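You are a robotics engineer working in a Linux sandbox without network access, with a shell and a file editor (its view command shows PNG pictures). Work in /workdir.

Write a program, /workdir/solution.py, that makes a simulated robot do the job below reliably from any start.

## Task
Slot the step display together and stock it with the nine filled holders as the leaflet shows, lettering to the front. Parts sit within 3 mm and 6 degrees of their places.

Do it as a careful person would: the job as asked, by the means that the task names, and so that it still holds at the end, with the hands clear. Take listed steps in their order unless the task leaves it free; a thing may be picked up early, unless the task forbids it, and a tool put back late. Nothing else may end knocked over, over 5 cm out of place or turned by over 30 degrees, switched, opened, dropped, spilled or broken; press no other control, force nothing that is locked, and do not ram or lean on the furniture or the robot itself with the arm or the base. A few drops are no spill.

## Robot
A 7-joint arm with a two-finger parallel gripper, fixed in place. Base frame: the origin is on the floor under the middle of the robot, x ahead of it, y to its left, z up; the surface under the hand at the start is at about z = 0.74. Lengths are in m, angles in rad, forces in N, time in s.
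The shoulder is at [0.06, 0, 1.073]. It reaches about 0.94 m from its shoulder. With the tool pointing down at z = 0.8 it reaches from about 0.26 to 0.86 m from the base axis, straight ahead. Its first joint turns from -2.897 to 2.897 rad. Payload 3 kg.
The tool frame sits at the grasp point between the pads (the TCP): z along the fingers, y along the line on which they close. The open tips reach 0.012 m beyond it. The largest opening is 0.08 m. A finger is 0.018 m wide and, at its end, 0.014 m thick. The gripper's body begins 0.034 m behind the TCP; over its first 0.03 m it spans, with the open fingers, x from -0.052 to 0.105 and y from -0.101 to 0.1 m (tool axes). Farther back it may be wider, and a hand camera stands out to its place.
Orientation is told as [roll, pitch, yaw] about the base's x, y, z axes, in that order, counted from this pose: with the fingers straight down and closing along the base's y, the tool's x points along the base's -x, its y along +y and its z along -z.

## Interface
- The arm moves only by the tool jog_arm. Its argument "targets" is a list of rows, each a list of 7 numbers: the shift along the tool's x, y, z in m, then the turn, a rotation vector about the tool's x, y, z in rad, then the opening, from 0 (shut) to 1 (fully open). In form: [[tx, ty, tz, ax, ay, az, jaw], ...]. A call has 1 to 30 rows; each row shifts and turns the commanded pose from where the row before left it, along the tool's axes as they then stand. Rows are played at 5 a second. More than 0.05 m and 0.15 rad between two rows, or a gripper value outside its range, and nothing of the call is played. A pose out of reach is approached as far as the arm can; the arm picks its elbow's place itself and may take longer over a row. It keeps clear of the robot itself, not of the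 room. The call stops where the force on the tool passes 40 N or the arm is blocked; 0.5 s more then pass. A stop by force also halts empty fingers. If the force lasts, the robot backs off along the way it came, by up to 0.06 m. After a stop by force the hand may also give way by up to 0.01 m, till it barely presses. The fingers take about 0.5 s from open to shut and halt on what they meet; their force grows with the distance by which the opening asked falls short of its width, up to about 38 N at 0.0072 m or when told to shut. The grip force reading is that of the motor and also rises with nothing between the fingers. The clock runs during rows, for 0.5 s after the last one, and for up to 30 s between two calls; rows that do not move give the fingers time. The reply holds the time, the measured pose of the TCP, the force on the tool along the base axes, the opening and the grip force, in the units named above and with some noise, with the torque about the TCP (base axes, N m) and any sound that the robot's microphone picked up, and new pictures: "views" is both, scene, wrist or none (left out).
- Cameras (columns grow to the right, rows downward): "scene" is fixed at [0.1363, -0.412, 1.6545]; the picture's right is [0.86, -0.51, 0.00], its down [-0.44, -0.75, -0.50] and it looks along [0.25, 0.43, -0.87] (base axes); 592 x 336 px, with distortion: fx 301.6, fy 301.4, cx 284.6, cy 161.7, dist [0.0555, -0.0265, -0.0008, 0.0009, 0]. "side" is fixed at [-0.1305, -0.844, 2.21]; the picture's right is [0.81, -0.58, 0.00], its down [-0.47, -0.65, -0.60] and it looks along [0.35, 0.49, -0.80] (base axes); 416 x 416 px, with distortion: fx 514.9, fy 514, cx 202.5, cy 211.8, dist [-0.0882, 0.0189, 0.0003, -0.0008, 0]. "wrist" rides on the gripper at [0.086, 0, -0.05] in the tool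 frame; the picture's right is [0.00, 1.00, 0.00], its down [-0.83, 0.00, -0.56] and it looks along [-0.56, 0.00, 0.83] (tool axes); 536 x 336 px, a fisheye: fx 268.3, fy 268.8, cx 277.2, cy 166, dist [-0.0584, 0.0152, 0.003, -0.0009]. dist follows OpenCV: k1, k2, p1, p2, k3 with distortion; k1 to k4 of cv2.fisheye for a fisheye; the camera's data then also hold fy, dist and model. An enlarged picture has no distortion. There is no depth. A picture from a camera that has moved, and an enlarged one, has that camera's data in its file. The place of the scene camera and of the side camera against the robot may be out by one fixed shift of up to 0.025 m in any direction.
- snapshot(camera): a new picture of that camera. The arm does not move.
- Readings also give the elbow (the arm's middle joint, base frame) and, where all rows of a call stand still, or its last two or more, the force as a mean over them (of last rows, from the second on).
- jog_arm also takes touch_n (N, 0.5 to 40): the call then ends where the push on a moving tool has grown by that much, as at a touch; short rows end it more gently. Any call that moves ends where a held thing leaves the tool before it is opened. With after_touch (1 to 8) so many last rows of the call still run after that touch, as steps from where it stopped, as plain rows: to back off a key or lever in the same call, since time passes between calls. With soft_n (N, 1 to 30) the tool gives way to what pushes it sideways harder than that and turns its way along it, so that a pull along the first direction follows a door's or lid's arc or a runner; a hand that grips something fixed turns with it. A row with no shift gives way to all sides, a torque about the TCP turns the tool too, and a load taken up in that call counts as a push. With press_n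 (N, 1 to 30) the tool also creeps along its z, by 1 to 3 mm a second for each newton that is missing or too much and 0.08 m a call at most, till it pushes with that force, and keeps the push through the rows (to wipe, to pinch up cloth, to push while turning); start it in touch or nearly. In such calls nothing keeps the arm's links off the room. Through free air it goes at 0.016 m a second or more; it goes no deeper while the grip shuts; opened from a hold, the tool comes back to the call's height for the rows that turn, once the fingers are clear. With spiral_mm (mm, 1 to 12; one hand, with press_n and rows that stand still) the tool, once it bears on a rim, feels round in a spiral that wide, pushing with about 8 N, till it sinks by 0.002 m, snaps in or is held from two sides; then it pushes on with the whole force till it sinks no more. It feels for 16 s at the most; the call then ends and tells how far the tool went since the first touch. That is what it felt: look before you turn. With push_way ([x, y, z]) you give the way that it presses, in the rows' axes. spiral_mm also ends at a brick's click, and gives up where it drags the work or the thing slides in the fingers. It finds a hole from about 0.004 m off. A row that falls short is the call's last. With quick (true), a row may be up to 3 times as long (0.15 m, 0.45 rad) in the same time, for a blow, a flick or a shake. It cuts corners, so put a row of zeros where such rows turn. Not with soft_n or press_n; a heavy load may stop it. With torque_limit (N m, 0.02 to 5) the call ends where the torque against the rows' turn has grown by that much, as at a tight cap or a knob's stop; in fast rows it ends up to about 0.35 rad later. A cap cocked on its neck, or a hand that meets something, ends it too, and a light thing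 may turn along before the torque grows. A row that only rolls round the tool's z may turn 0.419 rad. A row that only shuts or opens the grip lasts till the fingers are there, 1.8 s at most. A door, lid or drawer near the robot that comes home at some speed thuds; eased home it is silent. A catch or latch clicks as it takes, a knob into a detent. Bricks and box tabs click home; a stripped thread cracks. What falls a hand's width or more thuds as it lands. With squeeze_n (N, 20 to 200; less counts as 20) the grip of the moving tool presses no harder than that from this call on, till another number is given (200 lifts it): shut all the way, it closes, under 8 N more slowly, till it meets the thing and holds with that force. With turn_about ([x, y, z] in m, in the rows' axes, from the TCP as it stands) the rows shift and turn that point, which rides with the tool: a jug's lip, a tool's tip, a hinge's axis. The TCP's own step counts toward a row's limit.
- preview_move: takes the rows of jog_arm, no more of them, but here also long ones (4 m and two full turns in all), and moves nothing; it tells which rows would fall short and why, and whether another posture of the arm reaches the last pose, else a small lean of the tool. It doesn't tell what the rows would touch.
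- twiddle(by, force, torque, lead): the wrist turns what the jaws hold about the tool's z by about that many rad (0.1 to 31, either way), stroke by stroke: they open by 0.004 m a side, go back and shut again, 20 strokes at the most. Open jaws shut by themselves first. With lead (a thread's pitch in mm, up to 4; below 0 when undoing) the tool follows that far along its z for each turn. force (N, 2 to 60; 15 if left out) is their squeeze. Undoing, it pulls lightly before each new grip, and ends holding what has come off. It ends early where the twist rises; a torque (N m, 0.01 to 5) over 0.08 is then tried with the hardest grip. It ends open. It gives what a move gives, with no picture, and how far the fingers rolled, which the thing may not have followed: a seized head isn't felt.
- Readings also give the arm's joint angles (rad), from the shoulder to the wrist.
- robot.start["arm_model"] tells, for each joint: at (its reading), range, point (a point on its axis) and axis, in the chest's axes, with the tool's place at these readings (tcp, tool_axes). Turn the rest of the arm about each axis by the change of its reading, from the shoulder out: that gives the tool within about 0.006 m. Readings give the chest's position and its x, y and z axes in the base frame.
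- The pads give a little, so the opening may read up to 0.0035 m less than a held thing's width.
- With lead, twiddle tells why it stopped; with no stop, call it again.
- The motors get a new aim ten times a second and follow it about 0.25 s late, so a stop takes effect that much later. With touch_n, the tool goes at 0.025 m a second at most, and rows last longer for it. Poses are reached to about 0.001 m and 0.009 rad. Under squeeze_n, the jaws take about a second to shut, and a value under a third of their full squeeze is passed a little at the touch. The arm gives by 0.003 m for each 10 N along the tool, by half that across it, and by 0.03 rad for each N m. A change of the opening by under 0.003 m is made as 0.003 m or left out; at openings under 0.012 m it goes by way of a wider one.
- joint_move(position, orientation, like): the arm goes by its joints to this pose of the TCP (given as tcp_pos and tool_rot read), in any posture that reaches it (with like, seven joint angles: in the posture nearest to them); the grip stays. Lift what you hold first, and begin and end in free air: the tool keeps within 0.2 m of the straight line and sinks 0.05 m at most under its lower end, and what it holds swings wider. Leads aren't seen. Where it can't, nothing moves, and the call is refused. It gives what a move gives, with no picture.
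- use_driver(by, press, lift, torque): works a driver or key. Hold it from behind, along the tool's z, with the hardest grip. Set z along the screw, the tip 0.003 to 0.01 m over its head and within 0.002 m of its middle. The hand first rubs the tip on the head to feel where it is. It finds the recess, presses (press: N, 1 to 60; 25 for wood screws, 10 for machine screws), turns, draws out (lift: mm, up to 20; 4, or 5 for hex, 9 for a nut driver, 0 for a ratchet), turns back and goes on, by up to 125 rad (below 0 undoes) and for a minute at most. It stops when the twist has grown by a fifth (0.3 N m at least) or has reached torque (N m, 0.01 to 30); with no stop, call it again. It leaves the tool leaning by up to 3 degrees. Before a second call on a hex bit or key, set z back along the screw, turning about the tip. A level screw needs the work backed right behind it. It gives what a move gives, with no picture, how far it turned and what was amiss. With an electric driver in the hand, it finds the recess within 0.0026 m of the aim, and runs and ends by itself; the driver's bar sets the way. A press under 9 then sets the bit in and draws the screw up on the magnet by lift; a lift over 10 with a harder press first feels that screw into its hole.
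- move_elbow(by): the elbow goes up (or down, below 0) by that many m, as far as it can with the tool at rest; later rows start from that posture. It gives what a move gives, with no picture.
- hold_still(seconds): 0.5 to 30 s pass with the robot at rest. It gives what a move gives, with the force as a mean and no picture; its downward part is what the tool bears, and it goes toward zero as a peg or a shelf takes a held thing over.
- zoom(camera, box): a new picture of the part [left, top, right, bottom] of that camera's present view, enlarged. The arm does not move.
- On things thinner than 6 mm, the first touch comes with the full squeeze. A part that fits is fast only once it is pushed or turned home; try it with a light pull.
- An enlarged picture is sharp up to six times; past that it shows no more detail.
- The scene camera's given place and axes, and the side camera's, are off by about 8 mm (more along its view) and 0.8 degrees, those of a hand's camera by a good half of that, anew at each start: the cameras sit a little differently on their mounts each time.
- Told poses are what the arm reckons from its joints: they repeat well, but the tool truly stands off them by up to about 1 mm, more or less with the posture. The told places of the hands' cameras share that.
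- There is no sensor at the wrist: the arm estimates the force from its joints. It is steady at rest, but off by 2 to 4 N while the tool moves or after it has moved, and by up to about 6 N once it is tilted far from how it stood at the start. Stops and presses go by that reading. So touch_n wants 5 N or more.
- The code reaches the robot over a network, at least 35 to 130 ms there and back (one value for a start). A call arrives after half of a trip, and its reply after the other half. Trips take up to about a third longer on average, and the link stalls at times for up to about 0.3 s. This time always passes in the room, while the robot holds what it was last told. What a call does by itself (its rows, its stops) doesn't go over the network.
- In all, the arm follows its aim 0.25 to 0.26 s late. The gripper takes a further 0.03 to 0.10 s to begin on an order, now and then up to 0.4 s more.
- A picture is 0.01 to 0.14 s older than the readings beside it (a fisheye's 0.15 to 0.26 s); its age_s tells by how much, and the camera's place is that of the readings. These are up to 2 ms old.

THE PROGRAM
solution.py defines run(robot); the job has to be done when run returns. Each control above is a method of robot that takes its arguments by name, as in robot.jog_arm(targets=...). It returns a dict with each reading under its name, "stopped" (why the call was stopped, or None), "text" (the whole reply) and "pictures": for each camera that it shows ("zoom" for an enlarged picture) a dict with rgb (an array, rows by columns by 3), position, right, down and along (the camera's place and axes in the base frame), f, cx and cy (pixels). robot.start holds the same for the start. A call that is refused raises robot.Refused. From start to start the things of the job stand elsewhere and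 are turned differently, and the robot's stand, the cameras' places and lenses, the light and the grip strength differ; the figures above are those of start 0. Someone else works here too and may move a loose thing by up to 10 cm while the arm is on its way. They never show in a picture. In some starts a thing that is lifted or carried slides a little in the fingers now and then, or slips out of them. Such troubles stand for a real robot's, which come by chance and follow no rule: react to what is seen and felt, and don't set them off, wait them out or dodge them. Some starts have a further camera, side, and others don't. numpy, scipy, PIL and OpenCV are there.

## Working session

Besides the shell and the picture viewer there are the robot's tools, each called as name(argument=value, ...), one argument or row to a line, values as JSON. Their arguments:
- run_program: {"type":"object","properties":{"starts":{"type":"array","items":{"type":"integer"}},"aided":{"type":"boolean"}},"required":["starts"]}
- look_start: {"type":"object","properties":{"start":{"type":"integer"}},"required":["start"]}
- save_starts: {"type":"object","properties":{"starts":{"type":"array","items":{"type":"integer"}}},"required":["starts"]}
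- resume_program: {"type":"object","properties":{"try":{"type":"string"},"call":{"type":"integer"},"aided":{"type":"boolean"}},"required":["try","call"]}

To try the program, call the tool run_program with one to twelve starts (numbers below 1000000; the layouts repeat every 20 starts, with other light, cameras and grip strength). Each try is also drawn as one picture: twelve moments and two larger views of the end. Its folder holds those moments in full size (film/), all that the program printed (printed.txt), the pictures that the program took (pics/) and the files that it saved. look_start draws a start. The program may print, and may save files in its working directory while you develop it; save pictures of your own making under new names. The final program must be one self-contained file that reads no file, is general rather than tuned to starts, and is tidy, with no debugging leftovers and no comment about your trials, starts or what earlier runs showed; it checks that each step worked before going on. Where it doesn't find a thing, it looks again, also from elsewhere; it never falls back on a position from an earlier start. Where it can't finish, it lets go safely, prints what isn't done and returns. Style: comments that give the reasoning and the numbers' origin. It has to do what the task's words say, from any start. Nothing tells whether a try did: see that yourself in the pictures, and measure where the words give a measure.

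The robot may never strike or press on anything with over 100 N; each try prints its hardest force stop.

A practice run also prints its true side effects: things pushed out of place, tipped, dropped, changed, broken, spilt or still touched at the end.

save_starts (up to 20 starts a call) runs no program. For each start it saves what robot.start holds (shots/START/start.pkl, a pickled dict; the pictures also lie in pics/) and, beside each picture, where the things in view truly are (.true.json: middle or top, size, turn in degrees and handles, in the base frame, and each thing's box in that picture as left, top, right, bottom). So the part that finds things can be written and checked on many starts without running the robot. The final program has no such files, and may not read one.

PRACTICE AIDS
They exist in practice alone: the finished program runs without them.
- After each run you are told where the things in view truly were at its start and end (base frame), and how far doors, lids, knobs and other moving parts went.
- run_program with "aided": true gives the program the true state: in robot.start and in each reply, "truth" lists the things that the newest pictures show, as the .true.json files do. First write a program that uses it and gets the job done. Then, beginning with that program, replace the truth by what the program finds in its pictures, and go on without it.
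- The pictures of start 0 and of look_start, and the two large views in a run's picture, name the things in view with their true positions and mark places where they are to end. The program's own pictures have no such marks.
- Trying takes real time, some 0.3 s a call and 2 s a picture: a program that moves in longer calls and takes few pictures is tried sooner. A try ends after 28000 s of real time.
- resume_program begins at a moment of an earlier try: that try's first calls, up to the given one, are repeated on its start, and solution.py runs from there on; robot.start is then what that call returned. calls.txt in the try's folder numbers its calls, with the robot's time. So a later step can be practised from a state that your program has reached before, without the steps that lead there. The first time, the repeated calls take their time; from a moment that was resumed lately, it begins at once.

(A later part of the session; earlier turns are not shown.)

```bash
cd /workdir && cat src/a_basics.py src/e_arm.py src/f_bench.py
```

```text
"""Slot the step display together and stock it, as its leaflet shows."""
import contextlib
import copy
import functools
import itertools

import cv2
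import numpy as np
from scipy.ndimage import gaussian_filter1d, maximum_filter
from scipy.optimize import least_squares
from scipy.sparse import csr_matrix
from scipy.sparse.csgraph import dijkstra
from scipy.spatial.transform import Rotation

# ------------------------------------------------------------------ poses
# Lengths are in mm and angles in rad; a pose is a 4 x 4 matrix.


def pose(shift=(0, 0, 0), turn=(0, 0, 0)):
    result = np.eye(4)
    result[:3, :3] = Rotation.from_rotvec(turn).as_matrix()
    result[:3, 3] = shift
    return result


def inverse(frame):
    return np.linalg.inv(frame)


def transform(frame, points):
    return np.asarray(points, float) @ frame[:3, :3].T + frame[:3, 3]


def difference(first, second):
    """Shift and turn that lead from first to second, in the axes of first."""
    step = inverse(first) @ second
    return np.r_[step[:3, 3], Rotation.from_matrix(step[:3, :3]).as_rotvec()]


def nudged(frame, step):
    return frame @ pose(step[:3], step[3:])


def raised(frame, height):
    return pose((0, 0, height)) @ frame


def at_height(frame, z):
    return raised(frame, z - frame[2, 3])


def heading(frame):
    return np.arctan2(-frame[0, 1], frame[1, 1])


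def norm(vector):
    return np.linalg.norm(vector, axis=-1)


FINGERS_DOWN = np.diag([-1.0, 1.0, -1.0, 1.0])


def tool_pose(position, yaw, pitch=0.0, roll=0.0):
    """At yaw 0 the camera is on the -x side; a positive pitch lifts it."""
    turn = Rotation.from_euler("xyz", [roll, pitch, yaw]).as_rotvec()
    return pose(position, turn) @ FINGERS_DOWN


# --------------------------------------------------------------------- arm

SHOULDER = np.array([60.0, 0.0, 1073.0])
FULL_OPENING = 80.0
EASY_STRETCH = 690.0
# The hand camera's nominal mount, from the robot's data.
MOUNT = np.array([[0, -0.8271, -0.5621, 86.0],
                  [1, 0, 0, 0],
                  [0, -0.5621, 0.8271, -50.0],
                  [0, 0, 0, 1]])


class Setback(Exception):
    """A step didn't work; it can be tried again after a fresh look."""


def bearing(position):
    return np.arctan2(position[1] - SHOULDER[1], position[0] - SHOULDER[0])


def wrist_angles(tool):
    """Roll, pitch and yaw, the yaw unwound the way the last joint must take it.

    That joint allows yaws of -2.08 to 3.65 from the arm's bearing, so the
    cut lies in the middle of the sector it can't pass.
    """
    roll, pitch, yaw = Rotation.from_matrix((tool @ FINGERS_DOWN)[:3, :3]).as_euler("xyz")
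    cut = bearing(tool[:3, 3]) - 2.36
    return np.array([roll, pitch, cut + (yaw - cut) % (2 * np.pi)])


def stretch(tool):
    """Shoulder-to-wrist distance. The wrist is 207 behind the TCP and 88 aside."""
    axis = tool[..., :3, 2]
    line = tool[..., :3, 3] - 207 * axis - SHOULDER
    return np.hypot((line * axis).sum(axis=-1), norm(np.cross(line, axis)) - 88)


def strain(tool):
    """0 for a comfortable pose, 1 at a limit of the arm.

    Upper arm and forearm add up to 719, and a straight elbow steers badly.
    """
    yaw = wrist_angles(tool)[2] - bearing(tool[:3, 3] - 207 * tool[:3, 2])
    return max(0.0, (stretch(tool) - EASY_STRETCH) / 26, (230 - stretch(tool)) / 30, (abs(yaw - 0.785) - 2.75) / 0.2)


def drawn_in(tool, limit):
    """The pose moved level towards the shoulder until the stretch is within the limit."""
    inward = -pose(turn=(0, 0, bearing(tool[:3, 3])))[:3, 0]
    for _ in range(3):
        tool = pose(inward * max(stretch(tool) - limit, 0)) @ tool
    return tool


def backed_off(tool, height):
    """The pose raised by a height, within the plane of the pads."""
    across = tool[:3, 1]
    return pose(height * ((0, 0, 1) - across[2] * across) / max(1 - across[2] ** 2, 0.4)) @ tool


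def between(first, last, step):
    """Tool poses from after the first to the last, within a row's limits."""
    start, end = (np.r_[tool[:3, 3], wrist_angles(tool)] for tool in (first, last))
    change = end - start
    count = int(np.ceil(max(norm(change[:3]) / step, norm(change[3:]) / 0.12, 1) - 1e-6))
    return [tool_pose(position, yaw, pitch, roll)
            for *position, roll, pitch, yaw in np.linspace(start, end, count + 1)[1:]]


class Arm:
    """Absolute moves on top of jog_arm, and pictures from the hand camera."""

    def __init__(self, robot):
        self.robot = robot
        self.camera_error, self.cast = np.eye(4), np.zeros(2)
        self.shift_bias, self.turn_bias = np.zeros(3), np.zeros(3)
        self.reply = robot.hold_still(seconds=0.5)
        self.settled = True
        self.wide = self.glance()
        self.opening = self.gap

    @property
    def gap(self):
        return 1000 * self.reply["finger_gap"]

    @property
    def tool(self):
        """The measured TCP pose, made to agree with the hand camera's readings."""
        roll, pitch, yaw = self.reply["tool_rot"]
        position = 1000 * np.array(self.reply["tcp_pos"]) + self.shift_bias
        return pose(position, self.turn_bias) @ tool_pose((0, 0, 0), yaw, pitch, roll)

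    @property
    def wound_up(self):
        """Under an upright upper arm, joints 1 and 3 can wind up against each other; so can 5 and 7."""
        joints = np.abs(self.reply["joint angles"])
        return joints[2] > 1.4 or joints[[0, 4, 6]].max() > 2.87

    def way(self, goals, step):
        way = [self.tool]
        for goal in goals:
            way += between(way[-1], goal, step)
        return way

    def rows(self, way):
        scale = np.array([1e-3] * 3 + [1] * 3)
        return [[*(difference(a, b) * scale).tolist(), min(self.opening / FULL_OPENING, 1.0)]
                for a, b in zip(way, way[1:])]

    def reaches(self, *goals):
        """Whether the arm could go through the goals from where it is."""
        way = self.way(goals, 200.0)
        stride = len(way) // 20 + 1
        kept = [tool for index, tool in enumerate(way)
                if index % stride == 0 or any(np.allclose(tool, goal) for goal in goals)]
        text = self.robot.preview_move(targets=self.rows(kept))["text"]
        note("   preview", text[:200].replace("\n", " "))  #D
        return "every row is in reach" in text

    def go(self, *goals, step=40.0, rest=0, **options):
        """Move through the goals, step mm a row. Tells whether it ended at an expected touch."""
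        way = self.way(goals, step)
        rows = self.rows(way + [way[-1]] * rest)
        self.settled = False
        for first in range(0, len(rows), 30):
            self.reply = self.robot.jog_arm(targets=rows[first:first + 30], **options)
            stop = self.reply["stopped"]
            if stop and "as much as was asked" in stop:
                return True
            if stop or "out of reach" in self.reply["text"]:
                raise Setback(stop.split(";")[0] if stop else "a pose is out of reach")
        return False

    def unwind(self, tool):
        """Go by the joints to a pose, in the posture with the elbow up and the other joints straight."""
        self.reply = self.robot.joint_move(position=(tool[:3, 3] / 1000).tolist(), orientation=wrist_angles(tool).tolist(),
                                           like=[float(bearing(tool[:3, 3])), -0.4, 0, 2.5, 0, 1.05, 0])
        self.settled = False

    def rise(self, height, **options):
        return self.go(raised(self.tool, height), **options)

    def align(self, place, tolerance, carried=np.eye(4)):
        """Bring a frame that the tool carries to a place, within a tolerance on each axis.

        The arm leaves out shifts under 1 mm and turns under 0.009 rad, but
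        makes them as part of a larger move; so each correction comes down
        from above, and where the tool has to turn, with a twist and from
        the front, where a shelf has room for that.
        """
        for attempt in range(30):
            miss = difference(self.tool @ carried, place)
            wide = abs(miss) > np.array(tolerance) * (1 + 0.05 * attempt)
            note("   align", miss * U)  #D
            if not wide.any():
                return
            # Half of a small miss is the chance of the last landing.
            shift, turn = (part * (0.5 if norm(part) < least else 1.0)
                           for part, least in ((miss[:3], 1.5), (miss[3:], 0.012)))
            turning = wide[3:].any()
            goal = self.tool @ carried @ pose(shift, turn * turning)
            detour = raised(goal @ pose((-4 * turning, 0, 0), (0, 0, 0.025 * turning)), 3)
            self.go(detour @ inverse(carried), goal @ inverse(carried), step=10, rest=1)
        raise Setback("the arm doesn't come to rest on its aim")

    def set_opening(self, opening):
        self.opening = opening
        return self.go(rest=2)

    def picture(self, shot):
        picture = Picture(shot, self.camera_error, gap=self.gap)
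        picture.tool, picture.cast = picture.told @ inverse(MOUNT), self.cast
        measured = self.tool
        self.shift_bias += picture.tool[:3, 3] - measured[:3, 3]
        self.turn_bias += Rotation.from_matrix(picture.tool[:3, :3] @ measured[:3, :3].T).as_rotvec()
        return picture

    def settle(self):
        """Pictures are older than the readings, so they are taken at rest."""
        for _ in range(0 if self.settled else 4):
            before, self.reply = self.tool, self.robot.hold_still(seconds=0.5)
            change = difference(before, self.tool)
            if norm(change[:3]) < 0.7 and norm(change[3:]) < 0.004:
                break
            note("   unsettled", change * U)  #D
        self.settled = True

    def glance(self):
        self.settle()
        return self.picture(self.robot.snapshot(camera="wrist")["pictures"]["wrist"])

    def look(self, points, margin=8):
        """An enlarged picture that frames the points."""
        self.settle()
        size = np.array(self.wide.rgb.shape[1::-1])
        pixels = self.wide.project(points, self.tool @ MOUNT @ self.camera_error)
        low = np.clip(pixels.min(axis=0) - margin, 0, size - 40)
        high = np.clip(pixels.max(axis=0) + margin, low + 40, size)
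        box = [int(value) for value in (*low, *high)]
        return self.picture(self.robot.zoom(camera="wrist", box=box)["pictures"]["zoom"])


def viewpoint(target, distance, yaw, pitch):
    """The tool pose that sees the target in the part of the view clear of the fingers.

    That is 0.42 rad from the tool's z. Where the arm is too short, the view
    is taken flatter, which brings the wrist in.
    """
    sight = np.array([-np.sin(0.42), 0, np.cos(0.42)])
    for change in sorted(np.arange(-1.0, 1.01, 0.05), key=abs):
        tool = tool_pose(target, yaw, pitch + change) @ pose(-MOUNT[:3, 3] - distance * sight)
        if strain(tool) < 0.35:
            return tool
    return None


# ------------------------------------------------------------------- bench

HALF_TURN = pose(turn=(0, 0, np.pi))
KIT = {SHELF: 3, RAIL: 3, HOLDER: 9, PANEL: 2}     # the easiest to spot first
# From close by, a true fit has a support of 0.65 or more, and a chance one
# 0.5 at the most. From far off, thin edges blur and a true fit may have less.
SEEN, GLIMPSED = 0.56, 0.44
RESTING = (5, 5, 0.5, 0.004, 0.004, 0.1)     # spread of a part that stands level
TOUCH_N = 7.0           # the force reading wanders by up to 4 N


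def ring(middle, radius):
    angles = np.arange(12) * np.pi / 6
    return middle + radius * np.c_[np.cos(angles), np.sin(angles), 0 * angles]


@functools.lru_cache
def hand_outline(opening):
    return outline([*hand_boxes(opening), *BEHIND_LENS])


def hand_fits(tool, opening, parts, margin):
    """Whether the hand keeps clear of the parts."""
    boxes = np.array([*hand_boxes(opening), *BEHIND_LENS])
    edges = transform(tool, hand_outline(opening))
    return not any(inside(transform(inverse(part.pose), edges), part.shape.boxes, margin).any()
                   or inside(transform(inverse(tool) @ part.pose, part.shape.outline), boxes, margin).any()
                   for part in parts if norm(part.middle - tool[:3, 3]) < 350)


def cheapest_way(costs, heights, first, last):
    """The cells of the cheapest way across a grid of stages, rows and columns.

    A step costs its length, the climb (in cells) included, times the cell's cost.
    """
    index, graph = np.arange(costs.size).reshape(costs.shape), 0
    for move in itertools.product((0, 1), (-1, 0, 1), (-1, 0, 1)):
        here = index[tuple(slice(max(-by, 0), size - max(by, 0)) for by, size in zip(move, index.shape))].ravel()
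        there = here + np.dot(move, index.strides) // index.itemsize
        length = norm(move) + abs(heights.flat[there] - heights.flat[here])
        graph = graph + csr_matrix((length * costs.flat[there], (here, there)), (costs.size, costs.size))
    before = dijkstra(graph, indices=index[first], return_predecessors=True)[1]
    way = [index[last]]
    while before[way[-1]] >= 0:
        way.append(before[way[-1]])
    return np.unravel_index(way[::-1], costs.shape)


class Bench:
    """What is on the mat, and how to look at it and move over it."""

    def __init__(self, robot):
        self.robot, self.arm = robot, Arm(robot)
        self.mat, self.base, self.parts = None, None, []
        self.lost = []                          # parts to be looked for, as last seen
        self.held, self.grip = None, None       # a part, and its pose in the tool frame

    @property
    def floor(self):
        return self.base.pose[2, 3] - BASE_THICKNESS if self.base else MAT_Z

    @property
    def seated(self):
        return [part for part in self.parts if part.seat]

    @property
    def loose(self):
        return [part for part in self.parts if part.shape in KIT and not part.seat]

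    def without(self, *parts):
        return [other for other in self.parts if other not in parts]

    def lose(self, part):
        self.parts, part.seat = self.without(part), None
        self.lost.append(part)

    def on_mat(self, points, margin):
        return (abs(transform(inverse(self.mat), points)[..., :2]) < np.divide(MAT_SIZE, 2) - margin).all(axis=-1)

    def mat_grid(self, spacing, border):
        axes = [np.arange(-side / 2 - border, side / 2 + border, spacing) for side in MAT_SIZE]
        cells = np.stack(np.meshgrid(*axes, [0], indexing="ij"), axis=-1)[:, :, 0]
        return transform(at_height(self.mat, 0), cells)

    def draw_back(self):
        """Rise as far as the joints allow, and take the arm's everyday posture high over the table."""
        arm, clear = self.arm, backed_off(self.arm.tool, 30)
        angle, limit = bearing(clear[:3, 3]), max(stretch(arm.tool), EASY_STRETCH)
        home = tool_pose(SHOULDER + (400 * np.cos(angle), 400 * np.sin(angle), 30), angle)
        note("!! draw back", arm.reply["joint angles"]) if arm.wound_up else 0  #D
        for goal in [*(at_height(clear, max(clear[2, 3], self.floor + height)) for height in (0, 150, 300)), home]:
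            with contextlib.suppress(Setback):
                arm.go(drawn_in(goal, limit), step=25)
        arm.unwind(home)

    def travel(self, goal):
        """Up, across and down with 20 to spare, pausing at the corners so that they aren't cut."""
        if self.arm.wound_up:
            self.draw_back()
        relief = Relief(self.parts + self.lost, self.floor, 20)
        hand = np.vstack([hand_outline(0), hand_outline(FULL_OPENING)])

        def clear_height(tool):
            return tool[2, 3] + 20 - relief.gaps(transform(tool, hand)).min()

        start, goal = self.arm.tool, at_height(goal, max(goal[2, 3], clear_height(goal)))
        limit = max(stretch(start), stretch(goal), EASY_STRETCH)
        height = max(clear_height(drawn_in(tool, limit)) for tool in [start, *between(start, goal, 20)])
        up, over = (at_height(tool, max(height, tool[2, 3])) for tool in (start, goal))
        limit = max(stretch(up), stretch(over), EASY_STRETCH)
        self.arm.go(up, up, *(drawn_in(tool, limit) for tool in between(up, over, 36)), over, goal)

    def carry(self, goal):
        """Bring the loaded tool over a goal by the way on which the load would fall least far.

        The load keeps 4 further above things than it can slide down, which is 20 at most.
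        """
        start, shape, others = self.arm.tool, self.held.shape, self.without(self.held)
        middle = transform(self.grip, shape.middle)
        load = transform(self.grip, shape.outline) - middle
        hand, slide = hand_outline(self.arm.gap) - middle, np.clip(12 - middle[2] - load[:, 2].min(), 4, 20)
        grid = self.mat_grid(10, 100)
        exact, widened = Relief(others, self.floor), Relief(others, self.floor, 10)
        stages = [pose(-tool[:3, 3]) @ tool for tool in [start, *between(start, goal, np.inf)]]
        heights, costs = np.zeros((2, len(stages), *grid.shape[:2]))
        limit = max(stretch(start), stretch(goal), EASY_STRETCH)
        for stage, height, cost in zip(stages, heights, costs):
            height[:] = np.maximum(*(spare - widened.gaps(grid[:, :, None] + transform(stage, points)).min(axis=2)
                                     for points, spare in ((load, slide + 4), (hand, 10))))
            fall = height + exact.gaps(grid[:, :, None] + transform(stage, load) * (1, 1, 0)).max(axis=2)
            tools = np.tile(stage @ pose(-middle), (*height.shape, 1, 1))
            tools[..., :3, 3] += grid + height[..., None] * (0, 0, 1)
            cost[:] = (fall + transform(stage, load)[:, 2].min() + 100 * ~self.on_mat(grid, 30)
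                       + 100 * np.maximum(stretch(tools) - limit, 0))
        first, last = (np.unravel_index(norm((grid - transform(tool, middle))[..., :2]).argmin(), grid.shape[:2])
                       for tool in (start, goal))
        cells = cheapest_way(costs, heights / 10, (0, *first), (len(stages) - 1, *last))
        way = [pose(grid[row, column]) @ stages[stage] @ pose(-middle) for stage, row, column in zip(*cells)]
        levels = heights[cells] + [tool[2, 3] for tool in way]
        levels[[0, -1]] = np.maximum(levels[[0, -1]], (start[2, 3], goal[2, 3]))
        # The way climbs before it goes on, and has no dips.
        levels = np.minimum(np.maximum.accumulate(levels), np.maximum.accumulate(levels[::-1])[::-1])
        way = map(at_height, [start, *way[1:-1], goal], maximum_filter(levels, 3))
        note("  carry", len(levels), levels.max() - self.floor)  #D
        self.arm.go(*way, at_height(goal, levels[-1]), step=20)

    def lower(self, goal):
        """Down among the parts, slowly enough to stop at a touch."""
        if self.arm.go(goal, step=5, touch_n=TOUCH_N):
            raise Setback("something is in the way")

    def view(self, target, radius, distance, yaw, pitch):
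        tool = viewpoint(target, distance, yaw, pitch)
        if tool is not None:
            self.travel(tool)
        return self.arm.look(ring(target, radius))

    def find_mat(self):
        """Roughly from the first pictures or from a sweep, then from right above it."""
        rough = best(find_mat([Picture(shot, np.eye(4))]) for shot in self.robot.start["pictures"].values())
        sweep = [SHOULDER * (1, 1, 0) + (480 * np.cos(angle), 480 * np.sin(angle), MAT_Z) for angle in (0, -1, 0.4, 1.4)]
        for target in [rough.middle] * int(rough.support > 0.4) + sweep:
            for _ in range(2):
                self.travel(viewpoint(target, 470, bearing(target), 0.35))
                found = find_mat([self.arm.glance()])
                if found.support > 0.7 and norm(found.middle - target) < 100:
                    self.mat = found.pose
                    return
                if found.support < 0.4:
                    break
                target = found.middle
        raise Setback("the mat with the parts isn't in sight")

    def overview(self, retry):
        """Steep and slanting pictures of the whole mat; on a retry, from other places."""
        rows, distance = ((240, 0, -240), 430) if retry < 2 else ((300, 100, -100, -300), 350)
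        yaw = heading(self.mat) + (0, 0.3, -0.3)[retry % 3]
        return [self.view(transform(self.mat, (0, y, 10)), 210, distance, yaw, pitch)
                for index, y in enumerate(rows) for pitch in (0.0, 0.5)[::(-1) ** index]]

    def find_base(self, pictures):
        """Find the bare base and calibrate the hand camera on it."""
        fits = []
        for picture in pictures:
            matches = Plan([picture], self.mat, np.add(MAT_SIZE, 30), 4.0).matches(BASE, standing(BASE, MAT_Z))
            fits += [locate(match, [picture], [], (8, 8, 14, 0, 0, 0.03), (20, 20, 20, 0.01, 0.01, 0.05))
                     for match in itertools.islice(distinct(matches, 20), 3) if match.support > 0.28]
        if not fits:
            raise Setback("the base isn't in sight")
        found = best(fits).pose
        yaw = heading(found) + np.pi * (found[:3, 0] @ self.mat[:3, 0] < 0)
        base = Part(BASE, pose(found[:3, 3], (0, 0, yaw)))
        middle = base.pose[:3, 3]
        # Opposite yaws reveal the camera's shift, differing distances its tilt.
        views = [self.view(middle, 135, distance, bearing(middle) + yaw, pitch)
                 for yaw, pitch, distance in ((-1.57, 0, 360), (-1.57, 0.55, 300), (0, 0, 240),
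                                              (1.57, 0.55, 300), (1.57, 0, 360), (3.1, 0.4, 330))]
        if not calibrate(base, pictures + views, self.arm.camera_error):
            raise Setback("the base isn't seen clearly")
        self.arm.cast += np.median(tints(base, [box((-80, 80), (-80, 80), (0.1, 0.1))], pictures, []), axis=0) - BROWN
        self.base, mat = base, find_mat(pictures)
        self.mat = at_height(mat.pose if mat.support > 0.8 else self.mat, self.floor)
        self.parts = [base, Part(LEAFLET, self.mat)]

    def fit_display(self, members, pictures, span, spread, pivot=None):
        """The base's pose as these members of the display show it."""
        whole = joined([(part.shape, part.seat.pose[:3, 3] if part.seat else np.zeros(3)) for part in members])
        return locate(Part(whole, self.base.pose), pictures, self.without(*members), span, spread, pivot)

    def follow_display(self, pictures):
        """The base lies loose on the mat: see whether it has been moved, and where to."""
        members = [self.base] + [part for part in self.seated if part.shape in (PANEL, SHELF)]
        before = copy.copy(self.base)
        for reach in (8, 110, 20, 8):
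            found = self.fit_display(members, pictures, (reach, reach, 0, 0, 0, reach / 200), RESTING)
            self.base.pose = pose((*found.pose[:2, 3], before.pose[2, 3]), (0, 0, heading(found.pose)))
            note("  display", reach, found.support, difference(before.pose, found.pose) * U)  #D
            if reach == 8 and found.support > GLIMPSED:
                break
        # A small change may as well be the arm's own error in this posture.
        if found.support < GLIMPSED or norm(self.base.corners - before.corners).max() < 2:
            self.base.pose = before.pose
        for part in self.seated:
            part.pose = self.base.pose @ part.seat.pose
        return found.support > GLIMPSED

    def identify(self, ways, pictures):
        """Choose among fits of one part, put its front to the front and name its colour."""
        if ways[0].shape is HOLDER:
            for way in ways:
                way.colour, agreement = read_holder(way, pictures, self.parts)
                # White card in the shade looks much like blue. Nothing stands on its header.
                way.support += (0.03 if way.colour == "blue" else 0.2) * (agreement - 0.5) - 0.2 * (way.tilt > 2.4)
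            return best(ways)
        # The few edges of a shelf's underside fit its top as well.
        part = max(ways, key=lambda way: way.support + 0.07 * way.pose[2, 2] * (way.shape is SHELF))
        if part.shape.symmetric and part.pose[:3, 1] @ self.base.pose[:3, 1] < 0:
            part.pose = part.pose @ HALF_TURN
        green = part.shape is RAIL and tints(part, RAIL_FACES, pictures, self.parts)[:, 0].sum() < 0
        part.colour = "green" if green else "plain"
        return part

    def survey(self, pictures):
        """Find the parts that haven't been seen yet: first those that are plain to see, then the rest."""
        plan = Plan(pictures, self.mat, np.add(MAT_SIZE, 180), 2.0)
        doubtful, known = [], self.loose
        for shape in filter(self.missing, KIT):
            matches = plan.matches(shape, standing(shape, self.floor + RACK_HEIGHT * (shape is SHELF)))
            for match in itertools.islice(distinct(filter(self.vacant, matches), 8), self.missing(shape) + 12):
                ways = [match.pose, match.pose @ HALF_TURN][:1 + (shape is HOLDER)]
                part = self.identify([locate(Part(shape, way), pictures, self.parts, (3, 3, 0, 0, 0, 0.04), RESTING)
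                                      for way in ways], pictures)
                note("  found", shape.name, part.colour, match.support, part.support, difference(self.base.pose, part.pose))  #D
                (self.parts if part.support > SEEN else doubtful).append(part)
                if not self.missing(shape):
                    break
        for part in sorted(doubtful, key=lambda part: -part.support):
            if part.support > GLIMPSED and self.missing(part.shape) and self.vacant(part):
                self.parts.append(part)
        self.parts += [Part(RACKS[part.shape], at_height(part.pose, self.floor))
                       for part in self.loose if part.shape in RACKS and part not in known]

    def missing(self, shape):
        return KIT[shape] - sum(part.shape is shape for part in self.parts + self.lost)

    def vacant(self, match):
        return not any(overlapping(match, part) for part in self.parts)

    def search(self, part, hints, spot, turn):
        """Look from four sides for a part that lies any way up near a spot, and again where it seems to be."""
        for radius in (150, 80):
            spot = np.r_[spot[:2], np.clip(spot[2], self.floor, self.floor + 60)]
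            pictures = [self.view(spot, radius + 50, radius + 180, bearing(spot) + turn + yaw, pitch)
                        for yaw, pitch in ((-1.4, -0.05), (0, 0.42), (0, -0.1), (1.5, -0.05))]
            fits = find_fallen(part, [part.pose, *hints], pictures, self.parts, self.mat, spot, radius)
            part = self.identify(fits, pictures)
            note(" SEARCH", part.shape.name, part.colour, part.support, transform(inverse(self.base.pose), part.middle), part.pose[2, :3], part.middle)  #D
            if part.support < GLIMPSED:
                break
            spot = part.middle
        return part

    def face_lettering_forward(self, board):
        """Turn the name board's frame so that its front is the lettered face."""
        spots = np.stack(np.meshgrid([-2.0], np.arange(-80, 80, 0.5), np.arange(-20, -5, 1.0)), axis=-1)[:, 0]
        faces = []
        for way in (board.pose, board.pose @ HALF_TURN):
            if way[2, 0] > 0.3:     # it faces down, so the other face decides
                faces.append(Part(RAIL, way, 0.1))
                continue
            picture = self.view(board.middle, 80, 160, heading(way), -0.15)
            red = np.log(picture.colours(picture.project(transform(way, spots)))[..., 0] + 10)
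            # Letters make the face alternate from light to dark along its length.
            contrast = (gaussian_filter1d(red, 1, axis=0) - gaussian_filter1d(red, 12, axis=0)).std()
            faces.append(Part(RAIL, way, contrast))
            note(" lettering", contrast)  #D
            if contrast > 0.13:     # about 0.18 with letters, 0.05 without
                break
        board.pose = best(faces).pose
```

```bash
cd /workdir && cat src/g_handling.py
```

```text
# ---------------------------------------------------------------- handling

QUARTER = np.pi / 2
# The fingers open by this much more than they grip; by less where room is tight.
SPARE, TIGHT = 12.0, 5.0
STEEPEST = 1.3          # a tool that leans further brings the wrist down to the table


class Handling:
    """How a kind of part is gripped and put in.

    grasps are tool poses in its frame and width is what the fingers close
    on. It goes in by depth, aimed within the tolerance, and at each of the
    offsets in turn where it doesn't go.
    """

    def __init__(self, grasps, width, depth, tolerance, offsets):
        self.grasps, self.width = grasps, width
        self.depth, self.tolerance, self.offsets = depth, tolerance, offsets


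ACROSS = [(0, y) for y in (0, 0, 0.3, -0.3, 0, 0.55, -0.55, 0.2, -0.2, 0.8, -0.8, 1.1, -1.1)]
AROUND = [(0, 0)] * 2 + [(size * x, size * y) for size in (0.7, 1.4)
                         for x, y in ((0, 1), (0, -1), (1, 0), (-1, 0))]
# A panel is taken by its tall step and a rail by its top edge, with the camera
# looking along them; a shelf by the ribs either side of its middle pocket; a
# holder by its header. Slots have 0.35 of play a side and pockets 1, and the
# tolerances keep a part's ends within that.
HANDLING = {
    PANEL: Handling([tool_pose((56, 0, 72), 0, pitch) for pitch in (0.15, 0.3, 0.0, 0.45)], 6, 8,
                    (0.4, 0.13, 1.0, 0.005, 0.005, 0.0016), ACROSS),
    RAIL: Handling([tool_pose((0, -side * 25, z), side * QUARTER, 0.25) for z in (-9, 3) for side in (1, -1)], 4, 26,
                   (0.3, 0.3, 1.0, 0.005, 0.006, 0.003), AROUND),
    SHELF: Handling([tool_pose((0, 0, 8), 0)], 63, 8.5,
                    (0.35, 0.15, 1.0, 0.005, 0.008, 0.003), ACROSS),
    HOLDER: Handling([tool_pose((HEADER_X, 0, 112.5), side * QUARTER) for side in (1, -1)], 1, POCKET_DEPTH,
                     (0.3, 0.3, 1.0, 0.008, 0.008, 0.007), AROUND),
}
# Where a fallen part can be gripped: a point, the axis to close along and the width there.
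HOLDS = {
    PANEL: [((56, 0, 74), 0, 56), ((56, 0, 84), 0, 56), ((20, 0, 25), 2, 66), ((-56, 0, 15.2), 2, 46.5),
            *(((x, 0, z), 1, 6) for x, z in ((56, 76), (0, 48), (74, 30), (0, 2), (-74, 15)))],
    RAIL: [((0, y, z), axis, width) for y in (0, 30, -30, 72, -72, 95, -95)
           for z, axis, width in ((-13, 0, 4), (-13, 2, 26), (-3, 0, 4))],
    SHELF: [((0, y, -4.5), 0, 54) for y in (0, 45, -45, 90, -90)] + [((x, 29, -4.5), 2, 9) for x in (-17, 17, -31, 31)],
    HOLDER: [((0, 0, 55), 0, 33), ((HEADER_X, 0, 97), 0, 1), ((0, 0, 55), 1, 51), ((7, 0, 55), 1, 51),
             *(((x, y, 37), 2, HOLDER_BODY) for x, y in ((-5, 0), (0, 15), (0, -15)))],
}
# The ways in which a part is put down: upright, or else so that it can be stood up next.
ON_SIDE, ON_FACE = [(QUARTER, 0, 0), (-QUARTER, 0, 0)], [(0, QUARTER, 0), (0, -QUARTER, 0)]
LIES = {shape: [pose(turn=turn) for turn in [(0, 0, 0), *turns]] for shape, turns in
        ((PANEL, ON_SIDE), (RAIL, ON_FACE), (SHELF, ON_SIDE), (HOLDER, ON_SIDE + ON_FACE))}


def lean(tool):
    return np.arccos(np.clip(-tool[2, 2], -1, 1))


def underside(tool, width, spare=SPARE):
    """Points of the hand, shut on a width and opened. All but the fingers keep 6 in hand."""
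    hand = np.vstack([hand_outline(width), hand_outline(width + spare)])
    return transform(tool, hand) - np.outer(hand[:, 2] <= -34, (0, 0, 6))


def rested(shape, lie, grip, width):
    """A held part's pose over the origin when let go in a lie, or None if the hand is in the way."""
    frame = lie @ pose(-shape.middle)
    frame = raised(frame, -transform(frame, shape.corners)[:, 2].min())
    tool = frame @ inverse(grip)
    if lean(tool) < STEEPEST and underside(tool, width)[:, 2].min() > -0.5:
        return frame
    return None


class Handler(Bench):
    """Taking parts, seeing how they are held, and putting them down."""

    def __init__(self, robot):
        super().__init__(robot)
        self.width = 0.0        # of the held part, between the pads
        self.retry = 0          # setbacks since a part last went home

    def grasps(self, part, place, others):
        """The usual ways to take a part and bring it to a place, easiest first."""
        handling = HANDLING[part.shape]

        def effort(grasp):
            return max(strain(raised(frame @ grasp, lift)) for frame in (part.pose, place) for lift in (0, 60))

        return [grasp for grasp in sorted(handling.grasps, key=effort)
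                if lean(tool := part.pose @ grasp) < 1 and abs(tool[2, 1]) < 0.6 and effort(grasp) < 1
                and underside(tool, handling.width)[:, 2].min() > self.floor + 0.8
                and all(hand_fits(tool, handling.width + spare, others, 1.5) for spare in (0, SPARE))
                and (part.shape is not RAIL or hand_fits(place @ grasp, handling.width + SPARE, others, 1.5))]

    def pick(self, part, grasp, width, spare=SPARE):
        arm, name = self.arm, part.shape.name
        clear = np.clip(part.corners[:, 2].max() - (part.pose @ grasp)[2, 3], -8, 30) + 20
        above = backed_off(part.pose @ grasp, clear + 10)
        self.travel(above)
        arm.set_opening(width + spare)
        self.lower(above)
        picture = arm.look(part.corners)
        found = locate(part, [picture], self.parts, (6, 6, 0, 0, 0, 0.08), RESTING)
        note(" pick", found.support, difference(part.pose, found.pose) * U)  #D
        mistaken = (part.shape is HOLDER and part.tilt < 0.5
                    and read_holder(found, [picture], self.without(part))[0] != part.colour)
        if found.support < GLIMPSED + 0.04 or mistaken:
            self.lose(part)
            raise Setback(f"the {name} isn't where it was seen")
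        part.pose = found.pose
        arm.align(backed_off(part.pose @ grasp, clear), (0.8, 0.5, 1, 0.01, 0.01, 0.007))
        arm.go(backed_off(arm.tool, (part.pose @ grasp - arm.tool)[2, 3]), step=4, touch_n=TOUCH_N)
        note(" down", difference(arm.tool, part.pose @ grasp) * U, arm.reply["force"])  #D
        if (arm.tool - part.pose @ grasp)[2, 3] > 2:
            self.lose(part)
            raise Setback(f"the fingers don't get round the {name}")
        self.held, self.grip, self.width = part, inverse(arm.tool) @ part.pose, width
        arm.set_opening(0)
        note(" shut", arm.gap, arm.reply["finger_force"], arm.reply["force"])  #D
        if not self.holding():
            self.lose(self.let_go())
            raise Setback(f"the fingers have missed the {name}")

    def holding(self):
        """Empty fingers read 0; the thinnest thing, the very top of a header, reads 0.3."""
        return self.held is not None and self.arm.gap > 0.05

    def measure_grip(self, picture):
        """See where the held part is: it may have slid or swung between the pads. Tells whether it shows."""
        shape, tool, others = self.held.shape, picture.tool, self.without(self.held)
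        doubt = 2.7 if shape is RAIL else 1.0       # a rail is seen edge-on

        def fit(start):
            part = refine(Part(shape, start), [picture], others, tool, start, (0.5, 0.5, 0.5, 0.005, 0.006, 0.004))
            # A slide needs better proof than none; a swing or a slide towards the palm still better.
            change = difference(tool, part.pose @ inverse(self.grip))
            part.support -= (doubt * min(0.015 * norm(change[[0, 2]]), 0.03) + min(2 * abs(change[4]), 0.04)
                             + 0.006 * doubt ** 2 * max(-change[2] - 1, 0))
            return part

        found = unmoved = fit(tool @ self.grip)
        searches = [(0, (30, 0, 30, 0, 0, 0))]
        searches += [(swing, (12, 0, 12, 0, 0.08, 0)) for swing in sorted(np.linspace(-0.6, 0.6, 9), key=abs)]
        for swing, span in searches:
            if swing and found is unmoved and found.support > 0.65:
                break
            rough = locate(Part(shape, tool @ pose(turn=(0, swing, 0)) @ self.grip), [picture], others,
                           span, (20, 0.5, 20, 0.005, 0.005 + span[4], 0.004), tool)
            # Along the line of sight one edge is easily taken for the next.
            sight = rough.middle - picture.pose[:3, 3]
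            found = best([found, *(fit(pose(shift * sight / norm(sight)) @ rough.pose) for shift in range(-6, 7, 2))])
        note("  grip", found.support, difference(tool, found.pose @ inverse(self.grip)) * U, self.arm.gap, "MOVED" * bool((abs(difference(tool, found.pose @ inverse(self.grip)) * U) > [2, 2, 2, 20, 20, 20]).any()))  #D
        if found.support < SEEN - 0.03 * doubt:
            return False
        self.held.pose, self.grip = found.pose, inverse(tool) @ found.pose
        return True

    def load_picture(self, *points):
        if not self.holding():
            raise Setback(f"the {self.held.shape.name} has left the fingers")
        load = transform(self.arm.tool @ self.grip, self.held.shape.corners)
        return self.arm.look(np.vstack([load, *points]), margin=40 if points else 25)

    def look_at_load(self, *points):
        """A picture of the held part and the points; it updates the grip."""
        picture = self.load_picture(*points)
        if not self.measure_grip(picture):
            raise Setback(f"the {self.held.shape.name} isn't held as it should be")
        return picture

    def let_go(self):
        """The fingers first open just enough for the part to settle between them."""
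        arm, width = self.arm, max(self.arm.gap, self.width)
        for spare in (3, SPARE):
            arm.set_opening(width + spare)
        part, self.held = self.held, None
        part.pose = arm.tool @ self.grip
        return part

    def withdraw(self):
        self.arm.go(backed_off(self.arm.tool, 45), step=15)


class Hold:
    """A way to grip a fallen part, and the grip that it gives once the fingers have shut."""

    def __init__(self, part, tool, width, spare, grip):
        self.tool, self.width, self.spare, self.grip = tool, width, spare, grip
        self.via = [backed_off(tool, height) for height in (80, 0, 80)]
        # A rail that is taken flat, by its edges, is then levered up between the pads.
        self.levers = part.shape is RAIL and abs(grip[2, 0]) > 0.8
        upright = inverse(tool_pose((0, 0, -8), -np.sign(grip[0, 1]) * QUARTER))
        self.last = (upright, HANDLING[RAIL].width) if self.levers else (grip, width)
        self.stands = rested(part.shape, np.eye(4), *self.last) is not None


class Rescuer(Handler):
    """Bringing fallen parts back to where they can be taken in the usual way."""

    def holds(self, part, others):
        """The ways to get the fingers round a part as it lies, the handiest first.

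        Fingers that can't lean with the part close level, and so turn it
        level. After a setback the order is shuffled a little.
        """
        relief, random, found = Relief(others, self.floor, 2), np.random.default_rng(self.retry), []
        for (rank, (point, axis, width)), side in itertools.product(enumerate(HOLDS[part.shape]), (1, -1)):
            x, y, z = side * part.pose[:3, axis]
            if abs(z) > 0.72:
                continue
            frame, slope = pose(transform(part.pose, point), (0, 0, np.arctan2(-x, y))), np.arcsin(z)
            for turn, pitch in itertools.product([0, slope][:1 + (abs(z) > 0.02)], np.linspace(-1.2, 1.2, 17)):
                tool = frame @ pose(turn=(slope - turn, 0, 0)) @ tool_pose((0, 0, 0), 0, pitch)
                spare = min(TIGHT + round(abs(turn) * (30 if width < 10 else 10)), FULL_OPENING - width)
                lift = max(0.8 - relief.gaps(underside(tool, width, spare)).min(), 0)
                tool = backed_off(tool, lift)
                # The pads' lowest corner has to get past the point.
                if lift > 12 * np.cos(pitch) + 9 * abs(np.sin(pitch)) - 0.5 or strain(raised(tool, 60)) > 0.9:
                    continue
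                levelled = frame @ pose(turn=(-turn, 0, 0)) @ inverse(frame) @ part.pose
                hold = Hold(part, tool, width, spare, inverse(tool) @ levelled)
                effort = max(lean(tool), lean(inverse(hold.last[0]))) if hold.stands else lean(tool) + 3
                effort += 0.06 * rank + 2 * abs(turn) + 0.02 * lift + 0.3 * strain(tool)
                found.append((effort + random.uniform(0, 0.7) * max(self.retry - 1, 0), hold))
        for _, hold in sorted(found, key=lambda entry: entry[0]):
            if all(hand_fits(backed_off(hold.tool, height), hold.width + hold.spare, [part, *others], 0.4)
                   for height in (0, 12, 30)):
                yield hold

    def blockers(self, part):
        """The fewest loose parts that have to give way for the hand to get at a part."""
        reliefs = {other: Relief([other], self.floor, 4) for other in self.loose if other is not part}
        options = [(not hold.stands, [other for other, relief in reliefs.items()
                                      if relief.gaps(underside(hold.tool, hold.width, hold.spare)).min() < 0])
                   for hold in itertools.islice(self.holds(part, self.without(*self.loose)), 30)]
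        options = [option for option in options if option[1]]
        return min(options, key=lambda option: 2 * option[0] + len(option[1]), default=(0, []))[1]

    def free_places(self, part, frame, grip, width, others, highest):
        """Poses on the mat, nearest first, where a part would rest firmly, with room for the hand."""
        shape = part.shape
        exact, widened = Relief(others, self.floor), Relief(others, self.floor, 6)
        size = np.ptp(transform(frame, shape.corners), axis=0)
        # What lies or falls flat may bridge battens; something tall needs level ground all round.
        flat = size[2] < size[:2].min() / 4 or abs(frame[2, :3]).max() < 0.99
        needed, border = (0.01, 0) if flat else (1.0, 5)
        quadrant = np.array(list(itertools.product(*(np.linspace(min(5, side / 4), side / 2 + border, int(side / 8) + 2)
                                                     for side in size[:2]), [0])))
        sole = quadrant * np.array([(1, 1, 0), (1, -1, 0), (-1, 1, 0), (-1, -1, 0)])[:, None]
        places = []
        for yaw in heading(self.mat) + np.arange(12) * np.pi / 6:
            turn, spots = pose(turn=(0, 0, yaw)), self.mat_grid(9, 0).reshape(-1, 3)
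            feet = spots[:, None, None] + transform(turn, sole)
            spots[:, 2] = -widened.gaps(feet).min(axis=(1, 2))
            borne = (exact.gaps(feet) + spots[:, 2, None, None] < 0.6).mean(axis=2).min(axis=1)
            spots = spots[(borne >= needed) & self.on_mat(feet, 8).all(axis=(1, 2)) & (spots[:, 2] < highest)]
            hand = underside(turn @ frame @ inverse(grip), width)
            hand[:, 2] = np.maximum(hand[:, 2], 0.5)
            places += [pose(spot) @ turn @ frame for spot in spots[widened.gaps(spots[:, None] + hand).min(axis=1) > 0]]
        # Should it fall over again, it is better off in the open.
        roomy, start = Relief(others, self.floor, 30), part.corners

        def effort(place):
            corners = transform(place, shape.corners)
            crowded = roomy.gaps(transform(place, shape.outline[::8])).min() < -1
            return norm(corners - start).mean() + 2 * place[2, 3] + 100 * crowded - 60 * self.on_mat(corners, 40).all()

        return sorted(places, key=effort)

    def resting_place(self, part, grip, width, room, via=()):
        """Where to put a part down so that it can be taken on from there, or None.

        A plate that is held on edge, and can't be stood up, is let go
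        leaning so that it falls flat. A panel doesn't stay standing when
        the pads leave its edges.
        """
        shape, (highest, obstacles) = part.shape, room
        others, lies = [*self.without(part), *obstacles], LIES[shape][shape is PANEL and width > 10:]
        tipped = max((tool_pose((0, 0, 0), 0, 0, roll) @ pose(-grip[:3, 3]) @ grip for roll in (0.4, -0.4)),
                     key=lambda lie: lie[2, 2])
        for lie in lies + [tipped] * (width < 10):
            frame = rested(shape, lie, grip, width)
            places = [] if frame is None else self.free_places(part, frame, grip, width, others, highest)
            places = (Part(shape, place) for place in places if strain(raised(place @ inverse(grip), 30)) < 0.3)
            for there in itertools.islice(distinct(places, 45), 25):
                if there.tilt < 0.05:
                    usable = self.grasps(there, there.pose, others)
                else:
                    usable = lie is tipped or any(hold.stands for hold in itertools.islice(self.holds(there, others), 3))
                tool = there.pose @ inverse(grip)
                if usable and self.arm.reaches(*via, raised(tool, 80), tool):
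                    return there.pose
        return None

    def lay_on_rack(self):
        """Lay the held rail flat on an empty rack, with its notched edge standing out by 10.

        Returns the frame of the rack's edge, x pointing outwards.
        """
        others = self.without(self.held)
        racks = sorted((part for part in others if part.shape is RACKS[RAIL]),
                       key=lambda rack: norm(rack.middle - self.mat[:3, 3]))
        for rack, side, face in itertools.product(racks, *[(np.eye(4), HALF_TURN)] * 2):
            edge = rack.pose @ side @ pose(rack.shape.corners[-1] * (1, 0, 1))
            tool = edge @ pose((10 - 26, 0, 2), (0, -QUARTER, 0)) @ face @ inverse(self.grip)
            if (lean(tool) < 1 and strain(raised(tool, 40)) < 0.9 and hand_fits(tool, 32, others, 0.5)
                    and self.arm.reaches(raised(tool, 40), tool)):
                self.carry(raised(tool, 10))
                self.lower(raised(tool, 10))
                self.arm.align(raised(tool, 10), (2, 0.4, 1, 0.01, 0.01, 0.006))
                self.arm.rise((tool - self.arm.tool)[2, 3], step=3, touch_n=TOUCH_N)
                note(" laid", difference(tool, self.arm.tool) * U)  #D
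                return edge
        raise Setback("there is no free rack on which to stand the rail up")

    def lever_up(self, grip, width):
        """Stand up a rail that is held flat, and end with this grip on it.

        One finger tip, 7 from the rack, presses the rail's free edge down to
        2 under the rack's top. The rail rises by 53 degrees between the
        pads, which then shut on it while that tip closes in on the rack.
        """
        arm, edge = self.arm, self.lay_on_rack()
        yaw = heading(arm.tool)

        def tip_at(out, up):
            return tool_pose(transform(edge, (out - arm.opening / 2, 0, up + 12)), yaw)

        arm.set_opening(30)
        arm.rise(14, step=7)
        arm.align(tip_at(7, 8), (2, 0.4, 1, 0.01, 0.01, 0.01))
        arm.rise((tip_at(7, -2) - arm.tool)[2, 3], step=1.5, touch_n=TOUCH_N)
        arm.glance()  #D
        for arm.opening, out in zip(np.linspace(26, 10, 5), np.linspace(7, 6.5, 5)):
            arm.go(tip_at(out, -2))
        arm.opening = 0
        arm.go(tip_at(2.5, -2), rest=3)
        self.grip, self.width = grip, width
        arm.glance()  #D
        note(" levered", arm.gap, arm.reply["force"])  #D
        arm.rise(RACK_HEIGHT + 12, step=8)
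        self.look_at_load()

    def put_down(self, room):
        """Put the held part on free ground or, failing that, on whatever is under it."""
        arm, part = self.arm, self.held
        seen = self.measure_grip(self.load_picture())
        place = self.resting_place(part, self.grip, self.width, room)
        if place is not None:
            self.carry(place @ inverse(self.grip))
            seen = self.measure_grip(self.load_picture()) or seen
        # The finger tips stop short of the ground; a part that doesn't show goes down by touch.
        depth = Relief(self.without(part), self.floor).gaps(underside(arm.tool, self.width)).min() - 0.5
        if place is not None and seen:
            goal = place @ inverse(self.grip)
            goal = at_height(goal, max(goal[2, 3] - 1, arm.tool[2, 3] - depth))
            if not arm.go(raised(goal, 8), step=5, touch_n=TOUCH_N):
                arm.align(raised(goal, 8), (2, 2, 2, 0.015, 0.015, 0.015))
            depth = (arm.tool - goal)[2, 3]
        arm.rise(-depth, step=3, touch_n=TOUCH_N)
        note(" set down", seen, None if place is None else difference(place, arm.tool @ self.grip) * U, arm.reply["force"])  #D
        self.lose(self.let_go())
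        self.withdraw()

    def take_up(self, part, hold):
        arm, steep = self.arm, np.sign(part.pose[2, 2])
        grasp = inverse(part.pose) @ hold.tool
        self.pick(part, grasp, hold.width, hold.spare)
        self.grip = self.grip @ grasp @ hold.grip
        arm.rise(14, step=7)
        if part.shape is RAIL and arm.gap < 10 < hold.width:
            # A rail that leant may snap flat between the pads, its higher edge to the palm.
            grips = [self.grip @ pose(RAIL.middle, turn) @ pose(-RAIL.middle) for turn in ON_FACE]
            self.grip, self.width = min(grips, key=lambda grip: steep * grip[2, 2]), HANDLING[RAIL].width
        elif hold.levers:
            self.lever_up(*hold.last)
```

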